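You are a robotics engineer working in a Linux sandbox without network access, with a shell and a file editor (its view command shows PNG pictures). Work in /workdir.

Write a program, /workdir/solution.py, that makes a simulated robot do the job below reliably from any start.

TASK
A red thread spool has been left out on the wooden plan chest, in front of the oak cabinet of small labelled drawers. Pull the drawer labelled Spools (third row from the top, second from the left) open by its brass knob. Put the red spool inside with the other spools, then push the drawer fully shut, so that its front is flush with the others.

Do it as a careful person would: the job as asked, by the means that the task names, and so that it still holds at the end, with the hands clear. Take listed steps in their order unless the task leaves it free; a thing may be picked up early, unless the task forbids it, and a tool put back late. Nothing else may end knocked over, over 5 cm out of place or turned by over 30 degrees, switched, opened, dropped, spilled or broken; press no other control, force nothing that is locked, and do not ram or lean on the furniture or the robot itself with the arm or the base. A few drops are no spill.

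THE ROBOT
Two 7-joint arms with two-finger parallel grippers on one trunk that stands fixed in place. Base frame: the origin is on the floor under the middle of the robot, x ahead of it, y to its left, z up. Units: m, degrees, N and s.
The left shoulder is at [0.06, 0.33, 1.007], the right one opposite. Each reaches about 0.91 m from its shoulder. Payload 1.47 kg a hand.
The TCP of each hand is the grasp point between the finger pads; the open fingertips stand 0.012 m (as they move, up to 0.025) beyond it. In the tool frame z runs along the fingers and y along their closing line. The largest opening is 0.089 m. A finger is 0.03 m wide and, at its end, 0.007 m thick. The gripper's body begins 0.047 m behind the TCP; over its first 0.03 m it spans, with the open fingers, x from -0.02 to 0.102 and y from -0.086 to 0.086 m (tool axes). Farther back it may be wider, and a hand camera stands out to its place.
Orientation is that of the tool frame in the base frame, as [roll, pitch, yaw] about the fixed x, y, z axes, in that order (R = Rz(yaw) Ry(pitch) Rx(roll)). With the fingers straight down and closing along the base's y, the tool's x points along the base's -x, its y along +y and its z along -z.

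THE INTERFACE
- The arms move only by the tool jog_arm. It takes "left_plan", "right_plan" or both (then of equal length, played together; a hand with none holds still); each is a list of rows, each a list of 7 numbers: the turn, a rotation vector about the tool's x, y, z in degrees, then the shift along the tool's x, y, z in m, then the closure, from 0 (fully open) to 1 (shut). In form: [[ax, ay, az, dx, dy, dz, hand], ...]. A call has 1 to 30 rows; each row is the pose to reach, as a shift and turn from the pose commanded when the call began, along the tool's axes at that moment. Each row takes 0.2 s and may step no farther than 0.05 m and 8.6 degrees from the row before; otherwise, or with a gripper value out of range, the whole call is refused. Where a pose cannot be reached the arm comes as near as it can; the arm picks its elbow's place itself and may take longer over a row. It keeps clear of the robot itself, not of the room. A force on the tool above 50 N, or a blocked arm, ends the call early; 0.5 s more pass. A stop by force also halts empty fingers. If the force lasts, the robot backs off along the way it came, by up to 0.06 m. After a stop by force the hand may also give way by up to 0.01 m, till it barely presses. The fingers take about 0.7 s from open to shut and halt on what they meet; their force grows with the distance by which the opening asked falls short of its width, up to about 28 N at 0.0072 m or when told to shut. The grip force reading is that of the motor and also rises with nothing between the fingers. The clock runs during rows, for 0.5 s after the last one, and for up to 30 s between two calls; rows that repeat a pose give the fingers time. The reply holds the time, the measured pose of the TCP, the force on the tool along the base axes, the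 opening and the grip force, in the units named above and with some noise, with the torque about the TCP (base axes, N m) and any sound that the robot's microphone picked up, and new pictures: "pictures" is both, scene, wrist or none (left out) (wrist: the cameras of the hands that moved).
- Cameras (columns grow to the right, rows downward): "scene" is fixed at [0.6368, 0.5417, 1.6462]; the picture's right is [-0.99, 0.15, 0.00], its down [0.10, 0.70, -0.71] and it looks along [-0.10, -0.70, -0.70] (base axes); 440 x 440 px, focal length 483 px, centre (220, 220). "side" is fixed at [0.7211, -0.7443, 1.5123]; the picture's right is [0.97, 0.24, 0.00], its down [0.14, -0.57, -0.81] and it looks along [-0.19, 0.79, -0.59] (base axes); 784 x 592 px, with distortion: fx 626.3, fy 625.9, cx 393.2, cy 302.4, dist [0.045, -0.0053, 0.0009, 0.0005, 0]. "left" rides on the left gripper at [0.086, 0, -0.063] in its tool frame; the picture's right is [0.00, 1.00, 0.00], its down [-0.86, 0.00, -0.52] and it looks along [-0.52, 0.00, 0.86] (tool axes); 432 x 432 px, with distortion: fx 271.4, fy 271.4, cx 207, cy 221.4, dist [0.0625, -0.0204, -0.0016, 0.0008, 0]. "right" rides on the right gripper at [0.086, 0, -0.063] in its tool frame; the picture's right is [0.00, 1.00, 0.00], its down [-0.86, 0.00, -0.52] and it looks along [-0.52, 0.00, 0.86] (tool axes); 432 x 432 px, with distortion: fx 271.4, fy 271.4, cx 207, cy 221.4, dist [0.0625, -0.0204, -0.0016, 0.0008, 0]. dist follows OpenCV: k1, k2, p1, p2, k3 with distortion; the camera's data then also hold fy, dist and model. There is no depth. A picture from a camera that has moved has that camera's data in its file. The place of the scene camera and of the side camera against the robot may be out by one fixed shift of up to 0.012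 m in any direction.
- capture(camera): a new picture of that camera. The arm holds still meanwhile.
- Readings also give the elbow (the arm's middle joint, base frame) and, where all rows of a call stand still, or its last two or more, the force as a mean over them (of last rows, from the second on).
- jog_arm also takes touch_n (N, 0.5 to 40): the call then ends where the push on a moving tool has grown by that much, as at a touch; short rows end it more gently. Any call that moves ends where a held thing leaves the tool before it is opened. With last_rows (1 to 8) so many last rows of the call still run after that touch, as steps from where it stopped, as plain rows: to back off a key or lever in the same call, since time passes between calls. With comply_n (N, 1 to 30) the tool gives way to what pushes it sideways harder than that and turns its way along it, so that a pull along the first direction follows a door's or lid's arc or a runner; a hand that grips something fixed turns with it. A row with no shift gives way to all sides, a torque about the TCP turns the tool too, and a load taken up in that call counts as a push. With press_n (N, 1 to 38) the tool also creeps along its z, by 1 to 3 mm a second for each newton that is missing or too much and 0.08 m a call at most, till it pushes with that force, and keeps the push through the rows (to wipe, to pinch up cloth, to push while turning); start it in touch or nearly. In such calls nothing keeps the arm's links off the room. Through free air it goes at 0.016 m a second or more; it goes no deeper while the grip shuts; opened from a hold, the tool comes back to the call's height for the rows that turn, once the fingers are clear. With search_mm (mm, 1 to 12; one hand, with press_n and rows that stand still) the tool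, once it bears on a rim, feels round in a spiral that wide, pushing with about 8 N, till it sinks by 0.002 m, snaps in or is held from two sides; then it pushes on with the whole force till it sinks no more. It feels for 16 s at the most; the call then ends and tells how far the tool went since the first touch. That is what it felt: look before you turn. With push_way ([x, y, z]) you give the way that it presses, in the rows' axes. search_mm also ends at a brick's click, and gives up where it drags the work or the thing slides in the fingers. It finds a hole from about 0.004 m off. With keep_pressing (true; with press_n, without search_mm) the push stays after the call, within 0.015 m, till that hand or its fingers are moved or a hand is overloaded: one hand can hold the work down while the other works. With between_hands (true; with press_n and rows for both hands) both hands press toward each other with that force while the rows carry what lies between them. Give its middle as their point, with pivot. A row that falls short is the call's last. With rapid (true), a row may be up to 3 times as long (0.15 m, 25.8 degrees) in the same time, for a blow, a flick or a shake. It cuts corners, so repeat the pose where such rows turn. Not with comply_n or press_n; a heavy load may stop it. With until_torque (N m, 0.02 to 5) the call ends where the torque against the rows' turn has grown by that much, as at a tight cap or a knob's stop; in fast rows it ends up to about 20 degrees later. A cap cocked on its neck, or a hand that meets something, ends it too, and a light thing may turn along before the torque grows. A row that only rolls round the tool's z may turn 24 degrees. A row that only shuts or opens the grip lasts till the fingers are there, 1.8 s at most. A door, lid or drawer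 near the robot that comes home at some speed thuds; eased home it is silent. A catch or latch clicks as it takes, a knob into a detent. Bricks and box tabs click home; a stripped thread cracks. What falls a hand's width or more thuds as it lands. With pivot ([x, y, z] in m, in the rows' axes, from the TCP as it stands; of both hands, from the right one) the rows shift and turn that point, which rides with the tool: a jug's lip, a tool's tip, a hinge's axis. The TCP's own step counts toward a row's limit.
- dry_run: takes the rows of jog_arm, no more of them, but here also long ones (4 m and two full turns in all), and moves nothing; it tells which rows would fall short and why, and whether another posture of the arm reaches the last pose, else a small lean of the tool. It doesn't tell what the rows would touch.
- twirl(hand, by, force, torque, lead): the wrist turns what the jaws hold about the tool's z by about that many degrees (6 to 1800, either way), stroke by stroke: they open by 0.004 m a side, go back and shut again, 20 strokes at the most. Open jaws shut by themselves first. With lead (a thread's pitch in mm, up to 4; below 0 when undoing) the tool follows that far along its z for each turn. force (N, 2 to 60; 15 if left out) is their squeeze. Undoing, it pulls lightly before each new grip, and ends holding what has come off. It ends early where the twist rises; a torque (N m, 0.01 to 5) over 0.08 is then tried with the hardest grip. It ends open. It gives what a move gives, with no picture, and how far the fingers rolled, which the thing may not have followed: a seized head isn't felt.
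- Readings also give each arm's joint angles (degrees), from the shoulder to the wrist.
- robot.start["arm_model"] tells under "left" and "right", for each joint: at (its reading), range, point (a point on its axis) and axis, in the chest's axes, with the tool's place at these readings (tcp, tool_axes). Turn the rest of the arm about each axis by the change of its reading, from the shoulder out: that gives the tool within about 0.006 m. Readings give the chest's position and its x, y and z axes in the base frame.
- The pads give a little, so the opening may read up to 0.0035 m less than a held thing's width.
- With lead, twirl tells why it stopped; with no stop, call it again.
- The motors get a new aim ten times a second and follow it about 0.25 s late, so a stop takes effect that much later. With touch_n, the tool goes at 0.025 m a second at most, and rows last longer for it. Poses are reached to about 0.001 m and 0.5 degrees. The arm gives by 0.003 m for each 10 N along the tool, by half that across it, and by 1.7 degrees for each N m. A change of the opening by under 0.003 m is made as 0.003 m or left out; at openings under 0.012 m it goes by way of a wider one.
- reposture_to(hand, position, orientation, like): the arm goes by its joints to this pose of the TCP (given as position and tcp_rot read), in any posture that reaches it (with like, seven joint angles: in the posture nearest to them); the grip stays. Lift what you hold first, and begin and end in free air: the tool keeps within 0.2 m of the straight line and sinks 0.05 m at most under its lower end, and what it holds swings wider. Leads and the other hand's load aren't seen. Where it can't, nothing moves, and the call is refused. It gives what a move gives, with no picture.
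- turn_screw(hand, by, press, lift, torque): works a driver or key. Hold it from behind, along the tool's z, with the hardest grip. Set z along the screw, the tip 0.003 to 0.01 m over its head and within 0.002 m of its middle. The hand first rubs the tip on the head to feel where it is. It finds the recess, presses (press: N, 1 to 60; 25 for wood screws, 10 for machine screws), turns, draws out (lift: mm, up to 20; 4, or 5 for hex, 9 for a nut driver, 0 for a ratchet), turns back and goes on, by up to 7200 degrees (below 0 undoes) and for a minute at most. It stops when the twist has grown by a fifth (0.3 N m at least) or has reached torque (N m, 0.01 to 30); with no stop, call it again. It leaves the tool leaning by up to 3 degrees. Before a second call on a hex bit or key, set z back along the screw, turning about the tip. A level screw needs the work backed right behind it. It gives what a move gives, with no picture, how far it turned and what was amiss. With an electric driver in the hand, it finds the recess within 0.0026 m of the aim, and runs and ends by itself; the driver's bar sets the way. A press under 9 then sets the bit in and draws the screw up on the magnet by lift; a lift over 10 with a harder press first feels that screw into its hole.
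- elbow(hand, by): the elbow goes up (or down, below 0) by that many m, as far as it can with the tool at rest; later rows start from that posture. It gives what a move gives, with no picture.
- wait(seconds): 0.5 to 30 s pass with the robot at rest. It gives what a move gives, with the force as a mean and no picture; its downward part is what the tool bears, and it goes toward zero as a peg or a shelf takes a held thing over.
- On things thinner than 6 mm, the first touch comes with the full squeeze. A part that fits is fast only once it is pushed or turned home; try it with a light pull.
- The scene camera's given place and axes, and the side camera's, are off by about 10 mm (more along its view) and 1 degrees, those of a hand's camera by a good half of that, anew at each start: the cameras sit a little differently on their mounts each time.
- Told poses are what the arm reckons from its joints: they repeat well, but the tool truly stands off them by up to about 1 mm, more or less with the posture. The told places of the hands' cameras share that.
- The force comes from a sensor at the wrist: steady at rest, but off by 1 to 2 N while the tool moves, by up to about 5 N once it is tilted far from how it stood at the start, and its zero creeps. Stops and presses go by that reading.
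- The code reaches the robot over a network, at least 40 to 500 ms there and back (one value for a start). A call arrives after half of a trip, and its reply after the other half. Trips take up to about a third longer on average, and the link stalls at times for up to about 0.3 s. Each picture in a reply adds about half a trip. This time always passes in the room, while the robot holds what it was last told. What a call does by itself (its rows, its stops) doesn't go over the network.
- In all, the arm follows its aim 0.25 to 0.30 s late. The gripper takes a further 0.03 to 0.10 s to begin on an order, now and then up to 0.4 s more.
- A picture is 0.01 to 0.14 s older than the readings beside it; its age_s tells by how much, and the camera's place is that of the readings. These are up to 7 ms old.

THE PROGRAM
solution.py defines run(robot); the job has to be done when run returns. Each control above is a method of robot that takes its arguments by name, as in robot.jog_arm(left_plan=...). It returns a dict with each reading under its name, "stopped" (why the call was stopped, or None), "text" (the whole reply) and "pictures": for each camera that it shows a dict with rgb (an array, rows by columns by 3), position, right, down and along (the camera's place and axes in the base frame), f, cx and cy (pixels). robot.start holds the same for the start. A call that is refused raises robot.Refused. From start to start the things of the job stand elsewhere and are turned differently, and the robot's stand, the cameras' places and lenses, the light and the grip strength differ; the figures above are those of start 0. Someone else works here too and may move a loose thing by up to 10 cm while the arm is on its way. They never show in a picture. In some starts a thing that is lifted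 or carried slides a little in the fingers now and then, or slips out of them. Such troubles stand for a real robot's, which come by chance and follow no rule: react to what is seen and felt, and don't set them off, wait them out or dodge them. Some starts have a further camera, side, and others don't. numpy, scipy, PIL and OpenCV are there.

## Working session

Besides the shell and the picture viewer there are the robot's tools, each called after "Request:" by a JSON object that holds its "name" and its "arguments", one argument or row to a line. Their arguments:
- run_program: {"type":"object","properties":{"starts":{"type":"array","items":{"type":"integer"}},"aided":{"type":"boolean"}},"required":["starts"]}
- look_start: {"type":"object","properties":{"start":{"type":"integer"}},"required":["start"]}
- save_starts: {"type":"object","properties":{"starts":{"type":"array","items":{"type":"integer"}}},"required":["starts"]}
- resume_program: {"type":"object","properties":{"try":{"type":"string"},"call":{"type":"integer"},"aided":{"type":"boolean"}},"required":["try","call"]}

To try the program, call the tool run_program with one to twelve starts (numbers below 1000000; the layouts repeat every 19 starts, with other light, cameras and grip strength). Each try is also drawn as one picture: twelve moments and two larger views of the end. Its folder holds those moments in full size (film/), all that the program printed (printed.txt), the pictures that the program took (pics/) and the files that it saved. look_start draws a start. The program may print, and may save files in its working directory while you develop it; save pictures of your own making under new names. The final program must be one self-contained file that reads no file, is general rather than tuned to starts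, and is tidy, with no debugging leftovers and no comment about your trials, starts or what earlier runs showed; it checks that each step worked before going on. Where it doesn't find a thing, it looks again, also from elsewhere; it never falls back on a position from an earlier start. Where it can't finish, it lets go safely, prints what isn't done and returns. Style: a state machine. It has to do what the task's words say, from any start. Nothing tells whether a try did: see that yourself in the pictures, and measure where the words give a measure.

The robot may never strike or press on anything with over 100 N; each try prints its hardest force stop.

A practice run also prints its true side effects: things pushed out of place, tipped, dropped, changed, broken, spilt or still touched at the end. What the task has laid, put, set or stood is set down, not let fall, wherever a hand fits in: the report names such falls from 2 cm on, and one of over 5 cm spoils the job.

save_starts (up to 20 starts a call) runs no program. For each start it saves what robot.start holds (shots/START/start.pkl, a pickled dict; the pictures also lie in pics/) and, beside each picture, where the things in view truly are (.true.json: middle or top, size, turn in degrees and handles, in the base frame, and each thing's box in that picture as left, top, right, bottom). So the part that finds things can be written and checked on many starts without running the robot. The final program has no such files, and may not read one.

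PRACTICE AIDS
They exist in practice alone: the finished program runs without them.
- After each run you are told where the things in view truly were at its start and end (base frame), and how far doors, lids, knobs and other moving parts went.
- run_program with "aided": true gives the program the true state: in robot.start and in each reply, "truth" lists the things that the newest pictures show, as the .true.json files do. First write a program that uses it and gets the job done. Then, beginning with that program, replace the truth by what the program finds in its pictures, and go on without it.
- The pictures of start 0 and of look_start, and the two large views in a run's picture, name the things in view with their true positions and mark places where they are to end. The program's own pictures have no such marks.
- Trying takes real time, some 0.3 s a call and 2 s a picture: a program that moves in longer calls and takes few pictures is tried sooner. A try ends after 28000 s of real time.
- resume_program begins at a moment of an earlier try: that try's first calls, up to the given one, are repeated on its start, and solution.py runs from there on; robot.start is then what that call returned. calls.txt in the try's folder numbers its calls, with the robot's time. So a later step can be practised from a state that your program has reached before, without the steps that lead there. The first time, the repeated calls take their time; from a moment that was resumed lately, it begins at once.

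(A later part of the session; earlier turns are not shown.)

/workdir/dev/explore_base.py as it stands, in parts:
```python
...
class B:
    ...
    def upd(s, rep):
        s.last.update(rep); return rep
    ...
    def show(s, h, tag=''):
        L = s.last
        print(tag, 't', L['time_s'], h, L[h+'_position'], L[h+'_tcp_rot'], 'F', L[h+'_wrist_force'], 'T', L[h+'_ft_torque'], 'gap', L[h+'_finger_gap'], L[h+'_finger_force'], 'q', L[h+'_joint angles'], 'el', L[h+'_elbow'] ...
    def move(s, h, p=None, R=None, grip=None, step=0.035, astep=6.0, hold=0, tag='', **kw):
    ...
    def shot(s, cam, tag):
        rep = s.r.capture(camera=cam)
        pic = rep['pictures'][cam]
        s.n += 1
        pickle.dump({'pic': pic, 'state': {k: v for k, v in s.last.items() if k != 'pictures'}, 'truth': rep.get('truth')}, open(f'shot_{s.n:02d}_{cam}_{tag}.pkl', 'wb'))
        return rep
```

```bash
cd /workdir; cat > dev/kin.py <<'EOF'
import numpy as np, math
from scipy.spatial.transform import Rotation as Rot
np.set_printoptions(precision=3, suppress=True, linewidth=200)

def rotm(a, t):
    K = np.array([[0, -a[2], a[1]], [a[2], 0, -a[0]], [-a[1], a[0], 0]])
    return np.eye(3) + math.sin(t) * K + (1 - math.cos(t)) * K @ K

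class Arm:
    def __init__(s, start, hand):
        m = start['arm_model'][hand]
        C = np.array(start['chest axes']).T; c = np.array(start['chest position'])
        s.q0 = np.radians(m['at']); s.lim = np.radians(m['range'])
        s.pts = np.array(m['point']) @ C.T + c
        s.ax = np.array(m['axis']) @ C.T; s.ax /= np.linalg.norm(s.ax, axis=1)[:, None]
        s.tcp = C @ m['tcp'] + c
        s.R = Rot.from_matrix(C @ np.array(m['tool_axes']).T).as_matrix()
    def fk(s, q):
        R = np.eye(3); t = np.zeros(3); P = []; A = []
        for i in range(7):
            P.append(R @ s.pts[i] + t); A.append(R @ s.ax[i])
            Q = rotm(s.ax[i], q[i] - s.q0[i])
            t = t + R @ (s.pts[i] - Q @ s.pts[i]); R = R @ Q
        return R @ s.tcp + t, R @ s.R, np.array(P), np.array(A)
    def ik(s, p, R, q, pref=None, it=60):
        q = np.array(q, float)
        for k in range(it):
            pp, RR, P, A = s.fk(q)
            e = np.r_[p - pp, 0.3 * Rot.from_matrix(R @ RR.T).as_rotvec()]
            J = np.vstack([np.cross(A, pp - P).T, 0.3 * A.T])
            Ji = J.T @ np.linalg.inv(J @ J.T + 1e-4 * np.eye(6))
            dq = Ji @ e
            if pref is not None and k < it - 10:
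                dq += (np.eye(7) - Ji @ J) @ (0.2 * (pref - q) * np.array([0, 0, 1, 0, 0, 0, 0]))
            elif np.linalg.norm(e) < 1e-4: break
            n = np.abs(dq).max()
            q = np.clip(q + dq * min(1, 0.3 / max(n, 1e-9)), s.lim[:, 0] + 0.03, s.lim[:, 1] - 0.03)
        return q, np.linalg.norm(e)

def tool(tilt, yaw=0.0, roll=0.0):
    R0 = np.diag([-1.0, 1.0, -1.0])
    return Rot.from_euler('z', yaw, degrees=True).as_matrix() @ Rot.from_euler('y', -tilt, degrees=True).as_matrix() @ R0 @ Rot.from_euler('z', roll, degrees=True).as_matrix()
EOF
cat > dev/t1.py <<'EOF'
import sys; sys.path.insert(0,'dev')
from kin import *
import pickle
s=pickle.load(open('shots/0/start.pkl','rb'))
L=Arm(s,'left'); Rr=Arm(s,'right')
p,R,P,A=L.fk(np.radians([35.2, 16.4, -6.8, 120.5, -116.7, 26.7, -43.6])); print(p,Rot.from_matrix(R).as_euler('xyz',degrees=True),P[3])
def best(arm,p,R):
    out=[]
    for q7 in (-120,0,120):
      for q5 in (-60,0,60):
        q,e=arm.ik(np.array(p),R,np.radians([20,20,0,90,q5,60,q7]),pref=np.zeros(7))
        out.append((round(e,3),abs(q[2])+abs(q[4]),q))
    out.sort(key=lambda x:x[:2]); return out[0][0],np.degrees(out[0][2]).round()
for nm,arm,p,R in [('L',L,[.45,.12,1.08],tool(0,0)),('L',L,[.45,.12,1.08],tool(0,90)),('L',L,[.45,.12,1.08],tool(0,-90)),('L',L,[.45,.12,1.08],tool(0,180)),
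   ('R',Rr,[.45,-.15,1.15],tool(70,90)),('R',Rr,[.45,-.04,1.15],tool(65,90)),('R',Rr,[.45,-.1,1.08],tool(90,90,180)),('R',Rr,[.45,-.1,1.08],tool(90,90,90))]:
    print(nm,p,best(arm,p,R))
for tilt in (30,40,45,50,60):
  for y in (0.073,0.173):
    for x in (0.85,0.80,0.59,0.54):
        print(tilt,y,x,best(L,[x,y,0.905],tool(tilt)))
EOF
python3 dev/t1.py
```

```text
[0.617 0.073 0.906] [179.797  60.053 179.955] [0.172 0.259 1.273]
L [0.45, 0.12, 1.08] (np.float64(0.0), array([  28.,   -7.,    0.,  106.,    0.,   81., -152.]))
L [0.45, 0.12, 1.08] (np.float64(0.0), array([ 28.,  -7.,   0., 106.,   0.,  81., -62.]))
L [0.45, 0.12, 1.08] (np.float64(0.0), array([ 28.,  -7.,  -0., 106.,   0.,  81., 118.]))
L [0.45, 0.12, 1.08] (np.float64(0.0), array([ 28.,  -7.,  -0., 106.,   0.,  81.,  28.]))
R [0.45, -0.15, 1.15] (np.float64(0.0), array([ -7., -15.,  -0., 125.,  69.,  90.,  69.]))
R [0.45, -0.04, 1.15] (np.float64(0.0), array([ 13., -15.,   0., 124.,  69.,  71.,  78.]))
R [0.45, -0.1, 1.08] (np.float64(0.0), array([  -3.,   -5.,    0.,  137.,   88.,   92., -132.]))
R [0.45, -0.1, 1.08] (np.float64(0.0), array([ -3.,  -5.,   0., 137.,  88.,  92., 138.]))
30 0.073 0.85 (np.float64(0.002), array([  21.,   74.,   -5.,   22.,   -6.,   56., -157.]))
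30 0.073 0.8 (np.float64(0.0), array([  22.,   50.,   -1.,   65.,  -16.,   38., -148.]))
30 0.073 0.59 (np.float64(0.0), array([  27.,   13.,   -0.,  121.,  -36.,   23., -122.]))
30 0.073 0.54 (np.float64(0.0), array([  30.,    6.,   -0.,  130.,  -40.,   23., -116.]))
30 0.173 0.85 (np.float64(0.0), array([  13.,   55.,   -0.,   55.,   -9.,   40., -162.]))
30 0.173 0.8 (np.float64(0.0), array([  14.,   42.,   -1.,   78.,  -12.,   31., -158.]))
30 0.173 0.59 (np.float64(0.0), array([  16.,    7.,   -0.,  131.,  -31.,   16., -136.]))
30 0.173 0.54 (np.float64(0.0), array([  17.,   -1.,   -0.,  140.,  -36.,   15., -130.]))
40 0.073 0.85 (np.float64(0.0), array([  20.,   58.,   -1.,   55.,  -24.,   31., -143.]))
40 0.073 0.8 (np.float64(0.0), array([  22.,   45.,   -2.,   76.,  -31.,   23., -134.]))
40 0.073 0.59 (np.float64(0.0), array([ 26.,  13.,   0., 123., -67.,  18., -94.]))
40 0.073 0.54 (np.float64(0.0), array([ 29.,   6.,  -0., 131., -70.,  19., -88.]))
40 0.173 0.85 (np.float64(0.0), array([  13.,   50.,   -2.,   71.,  -18.,   21., -153.]))
40 0.173 0.8 (np.float64(0.0), array([  15.,   39.,   -4.,   88.,  -24.,   14., -146.]))
40 0.173 0.59 (np.float64(0.0), array([ 13.,   7.,  -0., 131., -73.,   8., -97.]))
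40 0.173 0.54 (np.float64(0.0), array([ 14.,  -1.,   0., 140., -78.,   9., -91.]))
45 0.073 0.85 (np.float64(0.0), array([  21.,   56.,   -2.,   61.,  -32.,   23., -135.]))
45 0.073 0.8 (np.float64(0.0), array([  23.,   45.,   -4.,   80.,  -42.,   17., -123.]))
45 0.073 0.59 (np.float64(0.0), array([ 26.,  13.,   0., 123., -83.,  19., -78.]))
45 0.073 0.54 (np.float64(0.0), array([ 30.,   6.,   0., 132., -85.,  21., -73.]))
45 0.173 0.85 (np.float64(0.0), array([  15.,   49.,   -5.,   75.,  -23.,   13., -146.]))
45 0.173 0.8 (np.float64(0.0), array([  19.,   39.,  -11.,   92.,  -29.,    6., -139.]))
45 0.173 0.59 (np.float64(0.0), array([ 34.,  15.,  -0., 128.,  85., -23., 121.]))
45 0.173 0.54 (np.float64(0.0), array([ 38.,   8.,   0., 139.,  80., -27., 131.]))
50 0.073 0.85 (np.float64(0.0), array([  21.,   55.,   -5.,   65.,  -43.,   17., -123.]))
50 0.073 0.8 (np.float64(0.0), array([  25.,   45.,   -9.,   81.,  -54.,   12., -109.]))
50 0.073 0.59 (np.float64(0.0), array([ 46.,  25.,  -0., 116.,  88., -33., 126.]))
50 0.073 0.54 (np.float64(0.0), array([ 51.,  20.,  -0., 126.,  86., -36., 133.]))
50 0.173 0.85 (np.float64(0.0), array([  20.,   49.,  -13.,   79.,  -24.,    4., -142.]))
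50 0.173 0.8 (np.float64(0.0), array([  31.,   42.,  -24.,   96.,  -11.,   -3., -149.]))
50 0.173 0.59 (np.float64(0.0), array([ 33.,  15.,   0., 136.,  60., -29., 147.]))
50 0.173 0.54 (np.float64(0.0), array([ 38.,   9.,   0., 145.,  61., -33., 151.]))
60 0.073 0.85 (np.float64(0.0), array([  40.,   60.,  -36.,   72.,  -27.,   -1., -118.]))
60 0.073 0.8 (np.float64(0.0), array([  54.,   57.,  -43.,   90.,   17.,   -9., -154.]))
60 0.073 0.59 (np.float64(0.0), array([ 46.,  28.,  -0., 125.,  63., -44., 152.]))
60 0.073 0.54 (np.float64(0.0), array([ 51.,  24.,   0., 134.,  65., -48., 156.]))
60 0.173 0.85 (np.float64(0.0), array([  32.,   54.,  -25.,   84.,   19.,  -12., -173.]))
60 0.173 0.8 (np.float64(0.0), array([  37.,   46.,  -26.,   99.,   17.,  -19., -171.]))
60 0.173 0.59 (np.float64(0.0), array([ 32.,  20.,  -0., 142.,  40., -45., 166.]))
60 0.173 0.54 (np.float64(0.0), array([ 37.,  15.,   0., 151.,  44., -49., 169.]))
```

```bash
cd /workdir; cat dev/kin.py > solution.py; sed -n '/^class B/,$p' dev/explore_base.py > dev/B.py; cat >> dev/B.py <<'EOF'
    def rep(s, h, p, R, seed):
        arm = Arm(s.r.start, h)
        q, e = arm.ik(np.array(p, float), R, np.radians(seed), pref=np.zeros(7))
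        rep = s.upd(s.r.reposture_to(hand=h, position=[float(x) for x in p], orientation=[float(x) for x in Rot.from_matrix(R).as_euler('xyz', degrees=True)], like=[float(x) for x in np.degrees(q)]))
        s.show(h, 'rep')
        return rep
import pickle
EOF
cat dev/B.py >> solution.py; cat >> solution.py <<'EOF'

def run(robot):
    b = B(robot)
    b.show = lambda h, *a: print(b.last['time_s'], h, b.last[h+'_joint angles'])
    b.move('left', [0.45, 0.2, 1.15], tool(0), grip=0.69, hold=2)
    b.rep('left', [0.45, 0.14, 1.1], tool(0, 180), [28, -7, 0, 106, 0, 81, 28])
    b.move('right', [0.42, -0.25, 1.2], tool(0))
    b.rep('right', [0.45, -0.06, 1.16], tool(65, 90), [13, -15, 0, 124, 69, 71, 78])
    b.shot('right', 'side27')
    b.move('left', [0.45, 0.14, 1.1], tool(0, 90), hold=2); b.shot('right', 'face27')
    b.move('left', grip=0.55, hold=2); b.shot('right', 'face40')
    b.move('left', grip=0.0, hold=2); b.shot('right', 'face89')
    b.move('left', [0.45, 0.14, 1.1], tool(0, 180), grip=0.69)
    b.move('left', [0.45, 0.14, 1.1], tool(0, -90), hold=2); b.shot('right', 'back27')
    b.move('left', [0.45, 0.14, 1.1], tool(0, 180), grip=0.69)
    b.move('right', [0.45, -0.2, 1.26], tool(65, 90)); b.shot('right', 'side27far')
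EOF
```

```text
(no output)
```

Request:
{"name": "run_program", "arguments": {
  "starts": [3]
}}

```text
start 3: the program ran to its end; ended at 36 s after 17 calls; force stops 0; side effects: none; picture: runs/005_start3/film.png
truly, at the start (base frame, m): spools drawer middle [0.933, 0.123, 0.897], slid to 0.0 (shut 0.0, open 0.21); thread spool middle [0.739, -0.2, 0.758], turned 0.0 degrees
truly, at the end (base frame, m): spools drawer middle [0.933, 0.123, 0.897], slid to 0.0 (shut 0.0, open 0.21); thread spool middle [0.739, -0.2, 0.758], turned 0.0 degrees; bunch of keys middle [0.679, 0.28, 0.743], turned 30.0 degrees
truly, parts that move: spools drawer slides from 0 (shut) to 210 (open) mm: 0 at the start, 0 to 0 on the way, 0 at the end
1.9 left [46.9, -12.0, -24.3, 98.2, -5.0, 92.9, -157.1]
6.3 left [31.6, -8.3, -5.0, 104.2, -0.8, 84.3, 26.7]
7.8 right [55.2, -19.2, -31.8, 93.9, -10.0, 102.6, -157.2]
13.3 right [10.4, -16.0, -0.8, 122.9, 67.9, 74.4, 78.4]
17.6 left [35.7, -8.5, -8.8, 104.2, -1.5, 84.1, -62.4]
19.4 left [35.8, -8.5, -8.8, 104.2, -1.5, 84.1, -62.9]
21.4 left [35.8, -8.5, -8.8, 104.2, -1.5, 84.1, -62.9]
25.6 left [28.6, -8.4, -2.6, 104.3, 0.0, 84.1, 26.3]
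29.7 left [21.8, -8.3, 3.7, 104.1, 0.5, 84.2, 115.7]
33.9 left [26.3, -8.3, -0.2, 104.2, -0.1, 84.2, 25.7]
35.6 right [3.1, -14.2, -15.4, 105.3, 60.6, 99.9, 83.5]
```

```bash
cd /workdir; cat > dev/geo.py <<'EOF'
import numpy as np, cv2, pickle, json
from scipy.spatial.transform import Rotation as Rot
def proj(pic, X):
    X=np.asarray(X,float); d=X-np.array(pic['position'])
    z=d@np.array(pic['along']); x=d@np.array(pic['right'])/z; y=d@np.array(pic['down'])/z
    k1,k2,p1,p2,k3=pic.get('dist',np.zeros(5))
    r2=x*x+y*y; g=1+k1*r2+k2*r2*r2+k3*r2**3
    return np.stack([pic['f']*(x*g+2*p1*x*y+p2*(r2+2*x*x))+pic['cx'], pic.get('fy',pic['f'])*(y*g+p1*(r2+2*y*y)+2*p2*x*y)+pic['cy']],-1)
def ortho(pic,o,a,b,ar,br,res):
    A,B=np.meshgrid(np.arange(ar[0],ar[1],res),np.arange(br[0],br[1],res))
    uv=proj(pic,np.array(o)+A[...,None]*np.array(a)+B[...,None]*np.array(b)).astype(np.float32)
    return cv2.remap(pic['rgb'],uv[...,0],uv[...,1],cv2.INTER_CUBIC)
def grid(im,ar,br,res,st=0.02):
    im=im.copy()
    for v in np.arange(np.ceil(ar[0]/st)*st,ar[1],st):
        u=int(round((v-ar[0])/res)); im[::4,min(u,im.shape[1]-1)]=(0,255,0); cv2.putText(im,'%d'%round(v*1000),(u-10,12),0,0.35,(255,255,0))
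    for v in np.arange(np.ceil(br[0]/st)*st,br[1],st):
        u=int(round((v-br[0])/res)); im[min(u,im.shape[0]-1),::4]=(0,255,0); cv2.putText(im,'%d'%round(v*1000),(0,u),0,0.35,(255,255,0))
    return im
def load(png):
    p=json.load(open(png[:-4]+'.json')); p={k:(np.array(v) if isinstance(v,list) else v) for k,v in p.items()}
    p['rgb']=cv2.imread(png)[:,:,::-1].copy(); return p
EOF
python3 - <<'EOF'
import sys; sys.path.insert(0,'dev')
from geo import *
import glob
ims=[]
for f in sorted(glob.glob('runs/005_start3/shot*')):
    d=pickle.load(open(f,'rb')); s=d['state']
    p=np.array(s['left_position']); R=Rot.from_euler('xyz',s['left_tcp_rot'],degrees=True).as_matrix()
    a=R[:,0] if 'side' in f else R[:,1]
    ar,br=(-0.1,0.12),(-0.2,0.04)
    im=ortho(d['pic'],p,a,R[:,2],ar,br,0.0004)
    im=(255*(im/255.)**0.55).astype(np.uint8)
    im=grid(im,ar,br,0.0004); cv2.putText(im,f[-14:]+' %.4f'%s['left_finger_gap'],(30,590),0,0.5,(255,0,0)); ims.append(im[:600,:550])
cv2.imwrite('dev/a.png',np.vstack([np.hstack(ims[:3]),np.hstack(ims[3:])])[:,:,::-1])
EOF
```

```text
(no output)
```

View /workdir/dev/a.png

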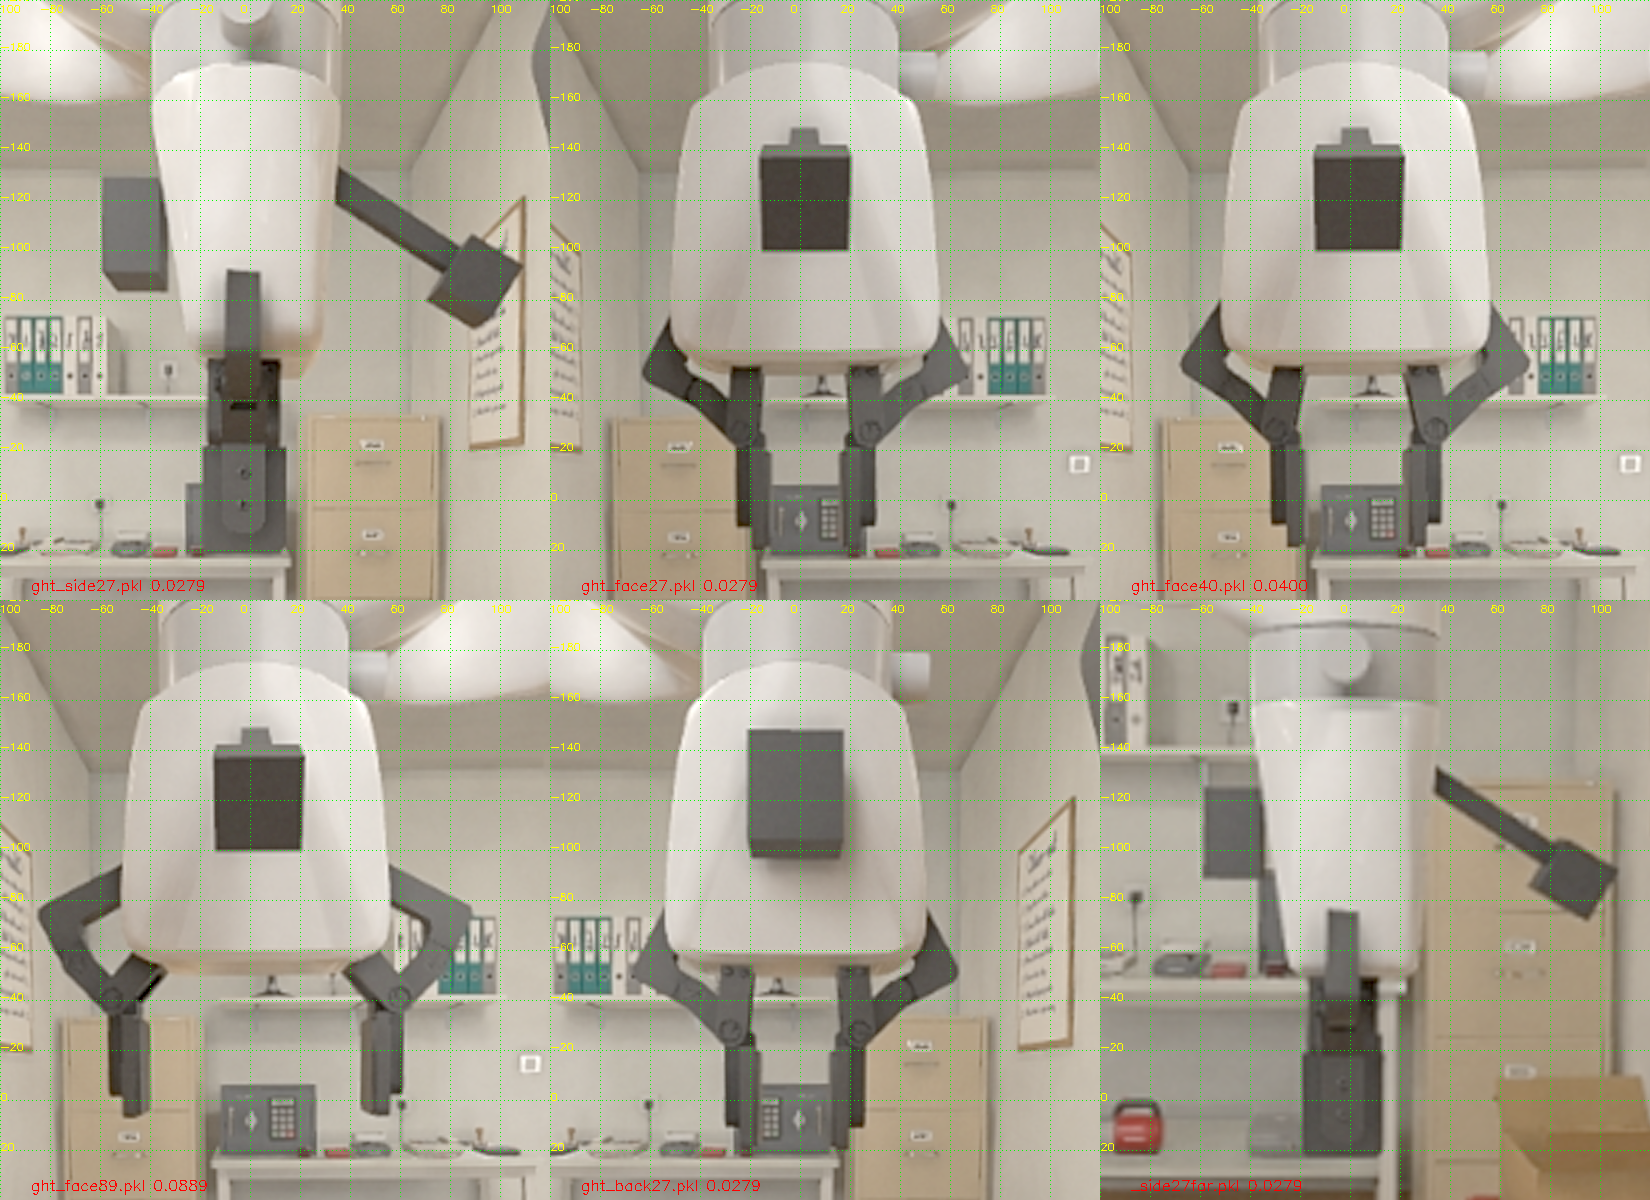

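```bash
cd /workdir; cat > dev/lab.py <<'EOF'
import numpy as np, cv2
def find_labels(rgb):
    img = cv2.GaussianBlur(rgb.astype(np.float32), (0, 0), 0.7)
    blue = img[..., 2]
    ground = cv2.morphologyEx(blue, cv2.MORPH_OPEN, np.ones((61, 61), np.uint8))
    out = []
    paper = (blue > 2.2 * ground + 20) & (blue > 0.5 * img[..., 0])
    paper = cv2.morphologyEx(paper.astype(np.uint8), cv2.MORPH_CLOSE, np.ones((3, 3), np.uint8))
    return paper
EOF
python3 - <<'EOF'
import sys; sys.path.insert(0,'dev')
from geo import *
import glob
for f,pts in [('runs/002_start0/pics/007_left.png',[(432-225,432-185),(432-222,432-240),(432-200,432-190),(432-260,432-200),(432-222,432-219)])]:
    p=load(f)
    for u,v in pts: print(u,v,p['rgb'][v,u])
ims=[]
fs=['runs/002_start0/pics/002_left.png','runs/002_start0/pics/014_left.png','shots/8/pics/000_left.png','shots/12/pics/000_left.png']
for f in fs:
    im=load(f)['rgb'].astype(np.float32)
    b=im[...,2]; r=im[...,0]; g=im[...,1]
    ims.append(np.vstack([np.clip(b*1.5,0,255),np.clip(255*(b+3)/(r+3),0,255),np.clip(255*(g/(r+3)-0.5)*2,0,255)]))
cv2.imwrite('dev/a.png',np.hstack(ims))
EOF
```

```text
207 247 [100  88  79]
210 192 [100  65  35]
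232 242 [160 147 118]
172 232 [105  73  42]
210 213 [75 53 16][ WARN:0@0.225] global loadsave.cpp:1063 imwrite_ Unsupported depth image for selected encoder is fallbacked to CV_8U.
```

View /workdir/dev/a.png

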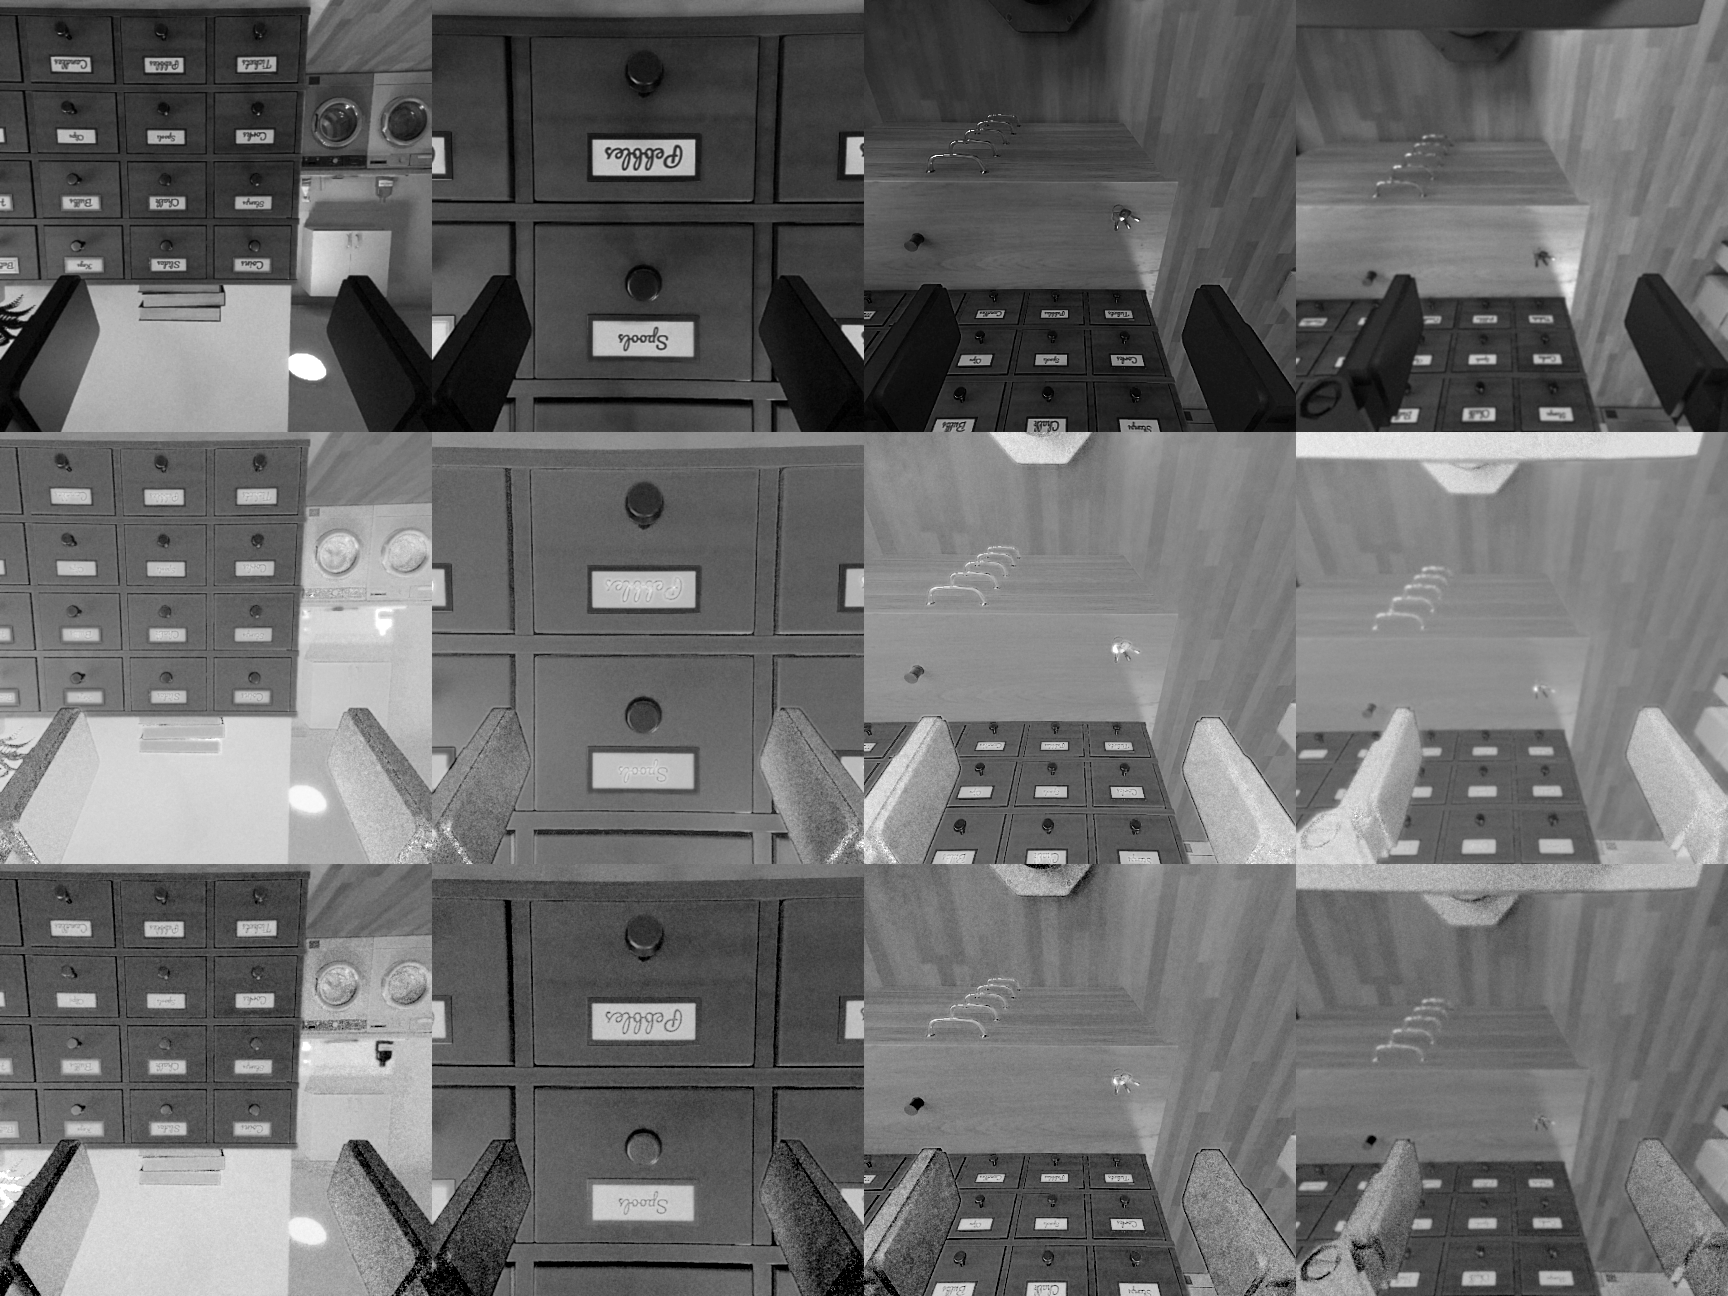

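```bash
cd /workdir; cat > dev/lab.py <<'EOF'
import numpy as np, cv2
from geo import *
from scipy.optimize import least_squares
def rays(pic, uv):
    K=np.array([[pic['f'],0,pic['cx']],[0,pic.get('fy',pic['f']),pic['cy']],[0,0,1]])
    n=cv2.undistortPoints(np.asarray(uv,float).reshape(-1,1,2),K,np.array(pic.get('dist',np.zeros(5)))).reshape(-1,2)
    return np.c_[n,np.ones(len(n))]
def axes(pic): return np.array([pic['right'],pic['down'],pic['along']],float).T
def find_labels(pic, normal=np.array([1.,0,0])):
    img=cv2.GaussianBlur(pic['rgb'].astype(np.float32),(0,0),0.8)
    ratio=(img[...,2]+3)/(img[...,0]+3)
    H,W=ratio.shape; A=axes(pic); side=np.cross([0,0,1.],normal)
    found=[]
    for thr in np.arange(0.40,0.92,0.03):
        cs,_=cv2.findContours((ratio>thr).astype(np.uint8),cv2.RETR_LIST,cv2.CHAIN_APPROX_NONE)
        for c in cs:
            if not 25<len(c)<700: continue
            area=cv2.contourArea(c,oriented=True)
            if area>-60: continue
            c=c[:,0]
            if c.min()<2 or c[:,0].max()>W-3 or c[:,1].max()>H-3: continue
            r=rays(pic,c)@A.T; d=r@normal
            if d.min()<0.2: continue
            flat=np.c_[r@side/d,r[:,2]/d].astype(np.float32)
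            m=cv2.moments(flat); (_,_),(w,h),ang=cv2.minAreaRect(flat)
            size=flat.max(0)-flat.min(0)
            if m['m00']<0.8*w*h or not 1.7<size[0]/size[1]<3.6: continue
            cen=np.array([m['m10'],m['m01']])/m['m00']
            for f in found:
                if np.abs(f[0][:2]-cen).max()<0.3*size[1]: f.append(np.r_[cen,size]); break
            else: found.append([np.r_[cen,size]])
    out=[]
    for f in found:
        if len(f)<3: continue
        a,b,w,h=np.median(f,0); r=A.T@(normal+a*side+[0,0,b])
        out.append((r/r[2],w,h,len(f)))
    return out
EOF
cat > dev/t2.py <<'EOF'
import sys; sys.path.insert(0,'dev')
from lab import *
import glob
np.set_printoptions(precision=4,suppress=True,linewidth=200)
obs=[]; pics={}
for f in sorted(glob.glob('runs/002_start0/shot*left*'))+['start']:
    if f=='start': pic=pickle.load(open('shots/0/start.pkl','rb'))['pictures']['left']
    else: pic=pickle.load(open(f,'rb'))['pic']
    pics[f]=pic
    L=find_labels(pic); A=axes(pic); n=0
    for r,w,h,k in L:
        d=A@r; t=(0.835-pic['position'][0])/d[0]; X=pic['position']+t*d
        i=round((X[1]-0.073)/0.155); j=round((X[2]-0.93)/0.115)
        e=X[1:]-[0.073+i*0.155,0.93+j*0.115]
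        if np.abs(e).max()<0.03 and not (i==0 and j==0 and f[21:23]>'10' and f!='start'): obs.append((pic,r,i,j,w,h)); n+=1
    print(f,len(L),n)
def res(x):
    out=[]; dR=Rot.from_rotvec(x[3:6]).as_matrix()
    for pic,r,i,j,w,h in obs:
        X=x[6:9]+np.array([-np.sin(x[9])*i*x[10],np.cos(x[9])*i*x[10],j*x[11]])
        c=dR.T@(axes(pic).T@(X-pic['position'])-x[:3])
        out+=list(271*(c[:2]/c[2]-r[:2]))
    return np.r_[out,0.3*x[:3]/0.005,0.3*x[3:6]/0.01]
s=least_squares(res,np.r_[np.zeros(6),0.835,0.073,0.93,0,0.155,0.115],loss='soft_l1',f_scale=0.5)
print(s.x,np.degrees(s.x[3:6]),np.median(np.abs(s.fun)),np.abs(s.fun).max())
print(np.sqrt(np.diag(np.linalg.inv(s.jac.T@s.jac)))*0.3)
print(np.median([(w*(s.x[6]-p['position'][0]),h*(s.x[6]-p['position'][0])) for p,r,i,j,w,h in obs],0))
pickle.dump(s.x,open('dev/cal0.pkl','wb'))
EOF
python3 dev/t2.py
```

```text
runs/002_start0/shot_01_left_far.pkl 12 12
runs/002_start0/shot_02_left_far2.pkl 11 11
runs/002_start0/shot_03_left_mid.pkl 7 7
runs/002_start0/shot_04_left_near_l.pkl 3 3
runs/002_start0/shot_05_left_near_r.pkl 3 3
runs/002_start0/shot_06_left_near.pkl 2 2
runs/002_start0/shot_07_left_at.pkl 2 2
runs/002_start0/shot_10_left_grip.pkl 2 2
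runs/002_start0/shot_11_left_open.pkl 3 3
runs/002_start0/shot_14_left_in0.pkl 6 6
runs/002_start0/shot_15_left_in1.pkl 3 2
runs/002_start0/shot_16_left_in2.pkl 3 2
runs/002_start0/shot_17_left_in3.pkl 3 2
start 4 4
[-0.0036  0.0034  0.007  -0.013  -0.0038  0.0022  0.8255  0.0702  0.9427  0.0009  0.1549  0.115 ] [-0.7436 -0.2163  0.1234] 0.10965332327009823 6.871484641271598
[0.0052 0.0004 0.0002 0.0004 0.0003 0.0004 0.0002 0.0052 0.0004 0.001  0.0001 0.0001]
[0.0656 0.0224]
```

```bash
cd /workdir; cat > dev/t3.py <<'EOF'
import sys; sys.path.insert(0,'dev')
from lab import *
x=pickle.load(open('dev/cal0.pkl','rb')); x[0]+=0.0028
def fix(pic):
    p=dict(pic); A=axes(pic); p['position']=pic['position']+A@x[:3]*np.array([1,1,1]); A2=A@Rot.from_rotvec(x[3:6]).as_matrix()
    p['right'],p['down'],p['along']=A2.T; return p
x[0]-=0.0056 if False else 0
ims=[]
F=0.8275-0.18; T=0.016; ZT=0.9695; ZB=0.8665; W=0.0705; WI=0.0615; ZW=0.947; Y=0.073
def draw(im,pic,pts,col,k):
    pts=np.array(pts); P=np.vstack([np.linspace(a,b,12) for a,b in zip(pts[:-1],pts[1:])])
    uv=(proj(pic,P)+0.5)*k-0.5
    cv2.polylines(im,[np.round(uv*16).astype(np.int32)],False,col,1,cv2.LINE_AA,4)
for n in ['14_left_in0','15_left_in1','17_left_in3','06_left_near']:
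    pic=fix(pickle.load(open('runs/002_start0/shot_%s.pkl'%n,'rb'))['pic']); k=2
    im=cv2.resize(pic['rgb'],None,fx=k,fy=k,interpolation=cv2.INTER_CUBIC); im=(255*(im/255.)**0.7).astype(np.uint8)
    f=F if n[0]=='1' else F+0.18
    draw(im,pic,[[f,Y-W,ZB],[f,Y+W,ZB],[f,Y+W,ZT],[f,Y-W,ZT],[f,Y-W,ZB]],(0,255,0),k)
    t=np.linspace(0,2*np.pi,20)
    draw(im,pic,np.c_[0*t+f-0.0285,Y+0.0105*np.cos(t),0.901+0.0105*np.sin(t)],(0,255,255),k)
    if n[0]=='1':
        draw(im,pic,[[f+T,Y-W,ZT],[f+T,Y+W,ZT]],(0,255,0),k)
        for s in(-1,1):
            draw(im,pic,[[f+T,Y+s*WI,ZW],[f+0.2,Y+s*WI,ZW]],(255,0,0),k)
            draw(im,pic,[[f+T,Y+s*WI,0.875],[f+0.2,Y+s*WI,0.875]],(0,0,255),k)
        for c in [[0.694, 0.073],[0.697, 0.114],[0.693, 0.03],[0.739, 0.073],[0.741, 0.116],[0.785, 0.072],[0.785, 0.113],[0.787, 0.029]]:
            draw(im,pic,np.c_[c[0]+0.014*np.cos(t),c[1]+0.014*np.sin(t),0*t+0.911],(0,255,255),k)
    ims.append(im[::-1,::-1][80:780])
cv2.imwrite('dev/a.png',np.vstack([np.hstack(ims[:2]),np.hstack(ims[2:])])[:,:,::-1])
EOF
python3 dev/t3.py
```

```text
(no output)
```

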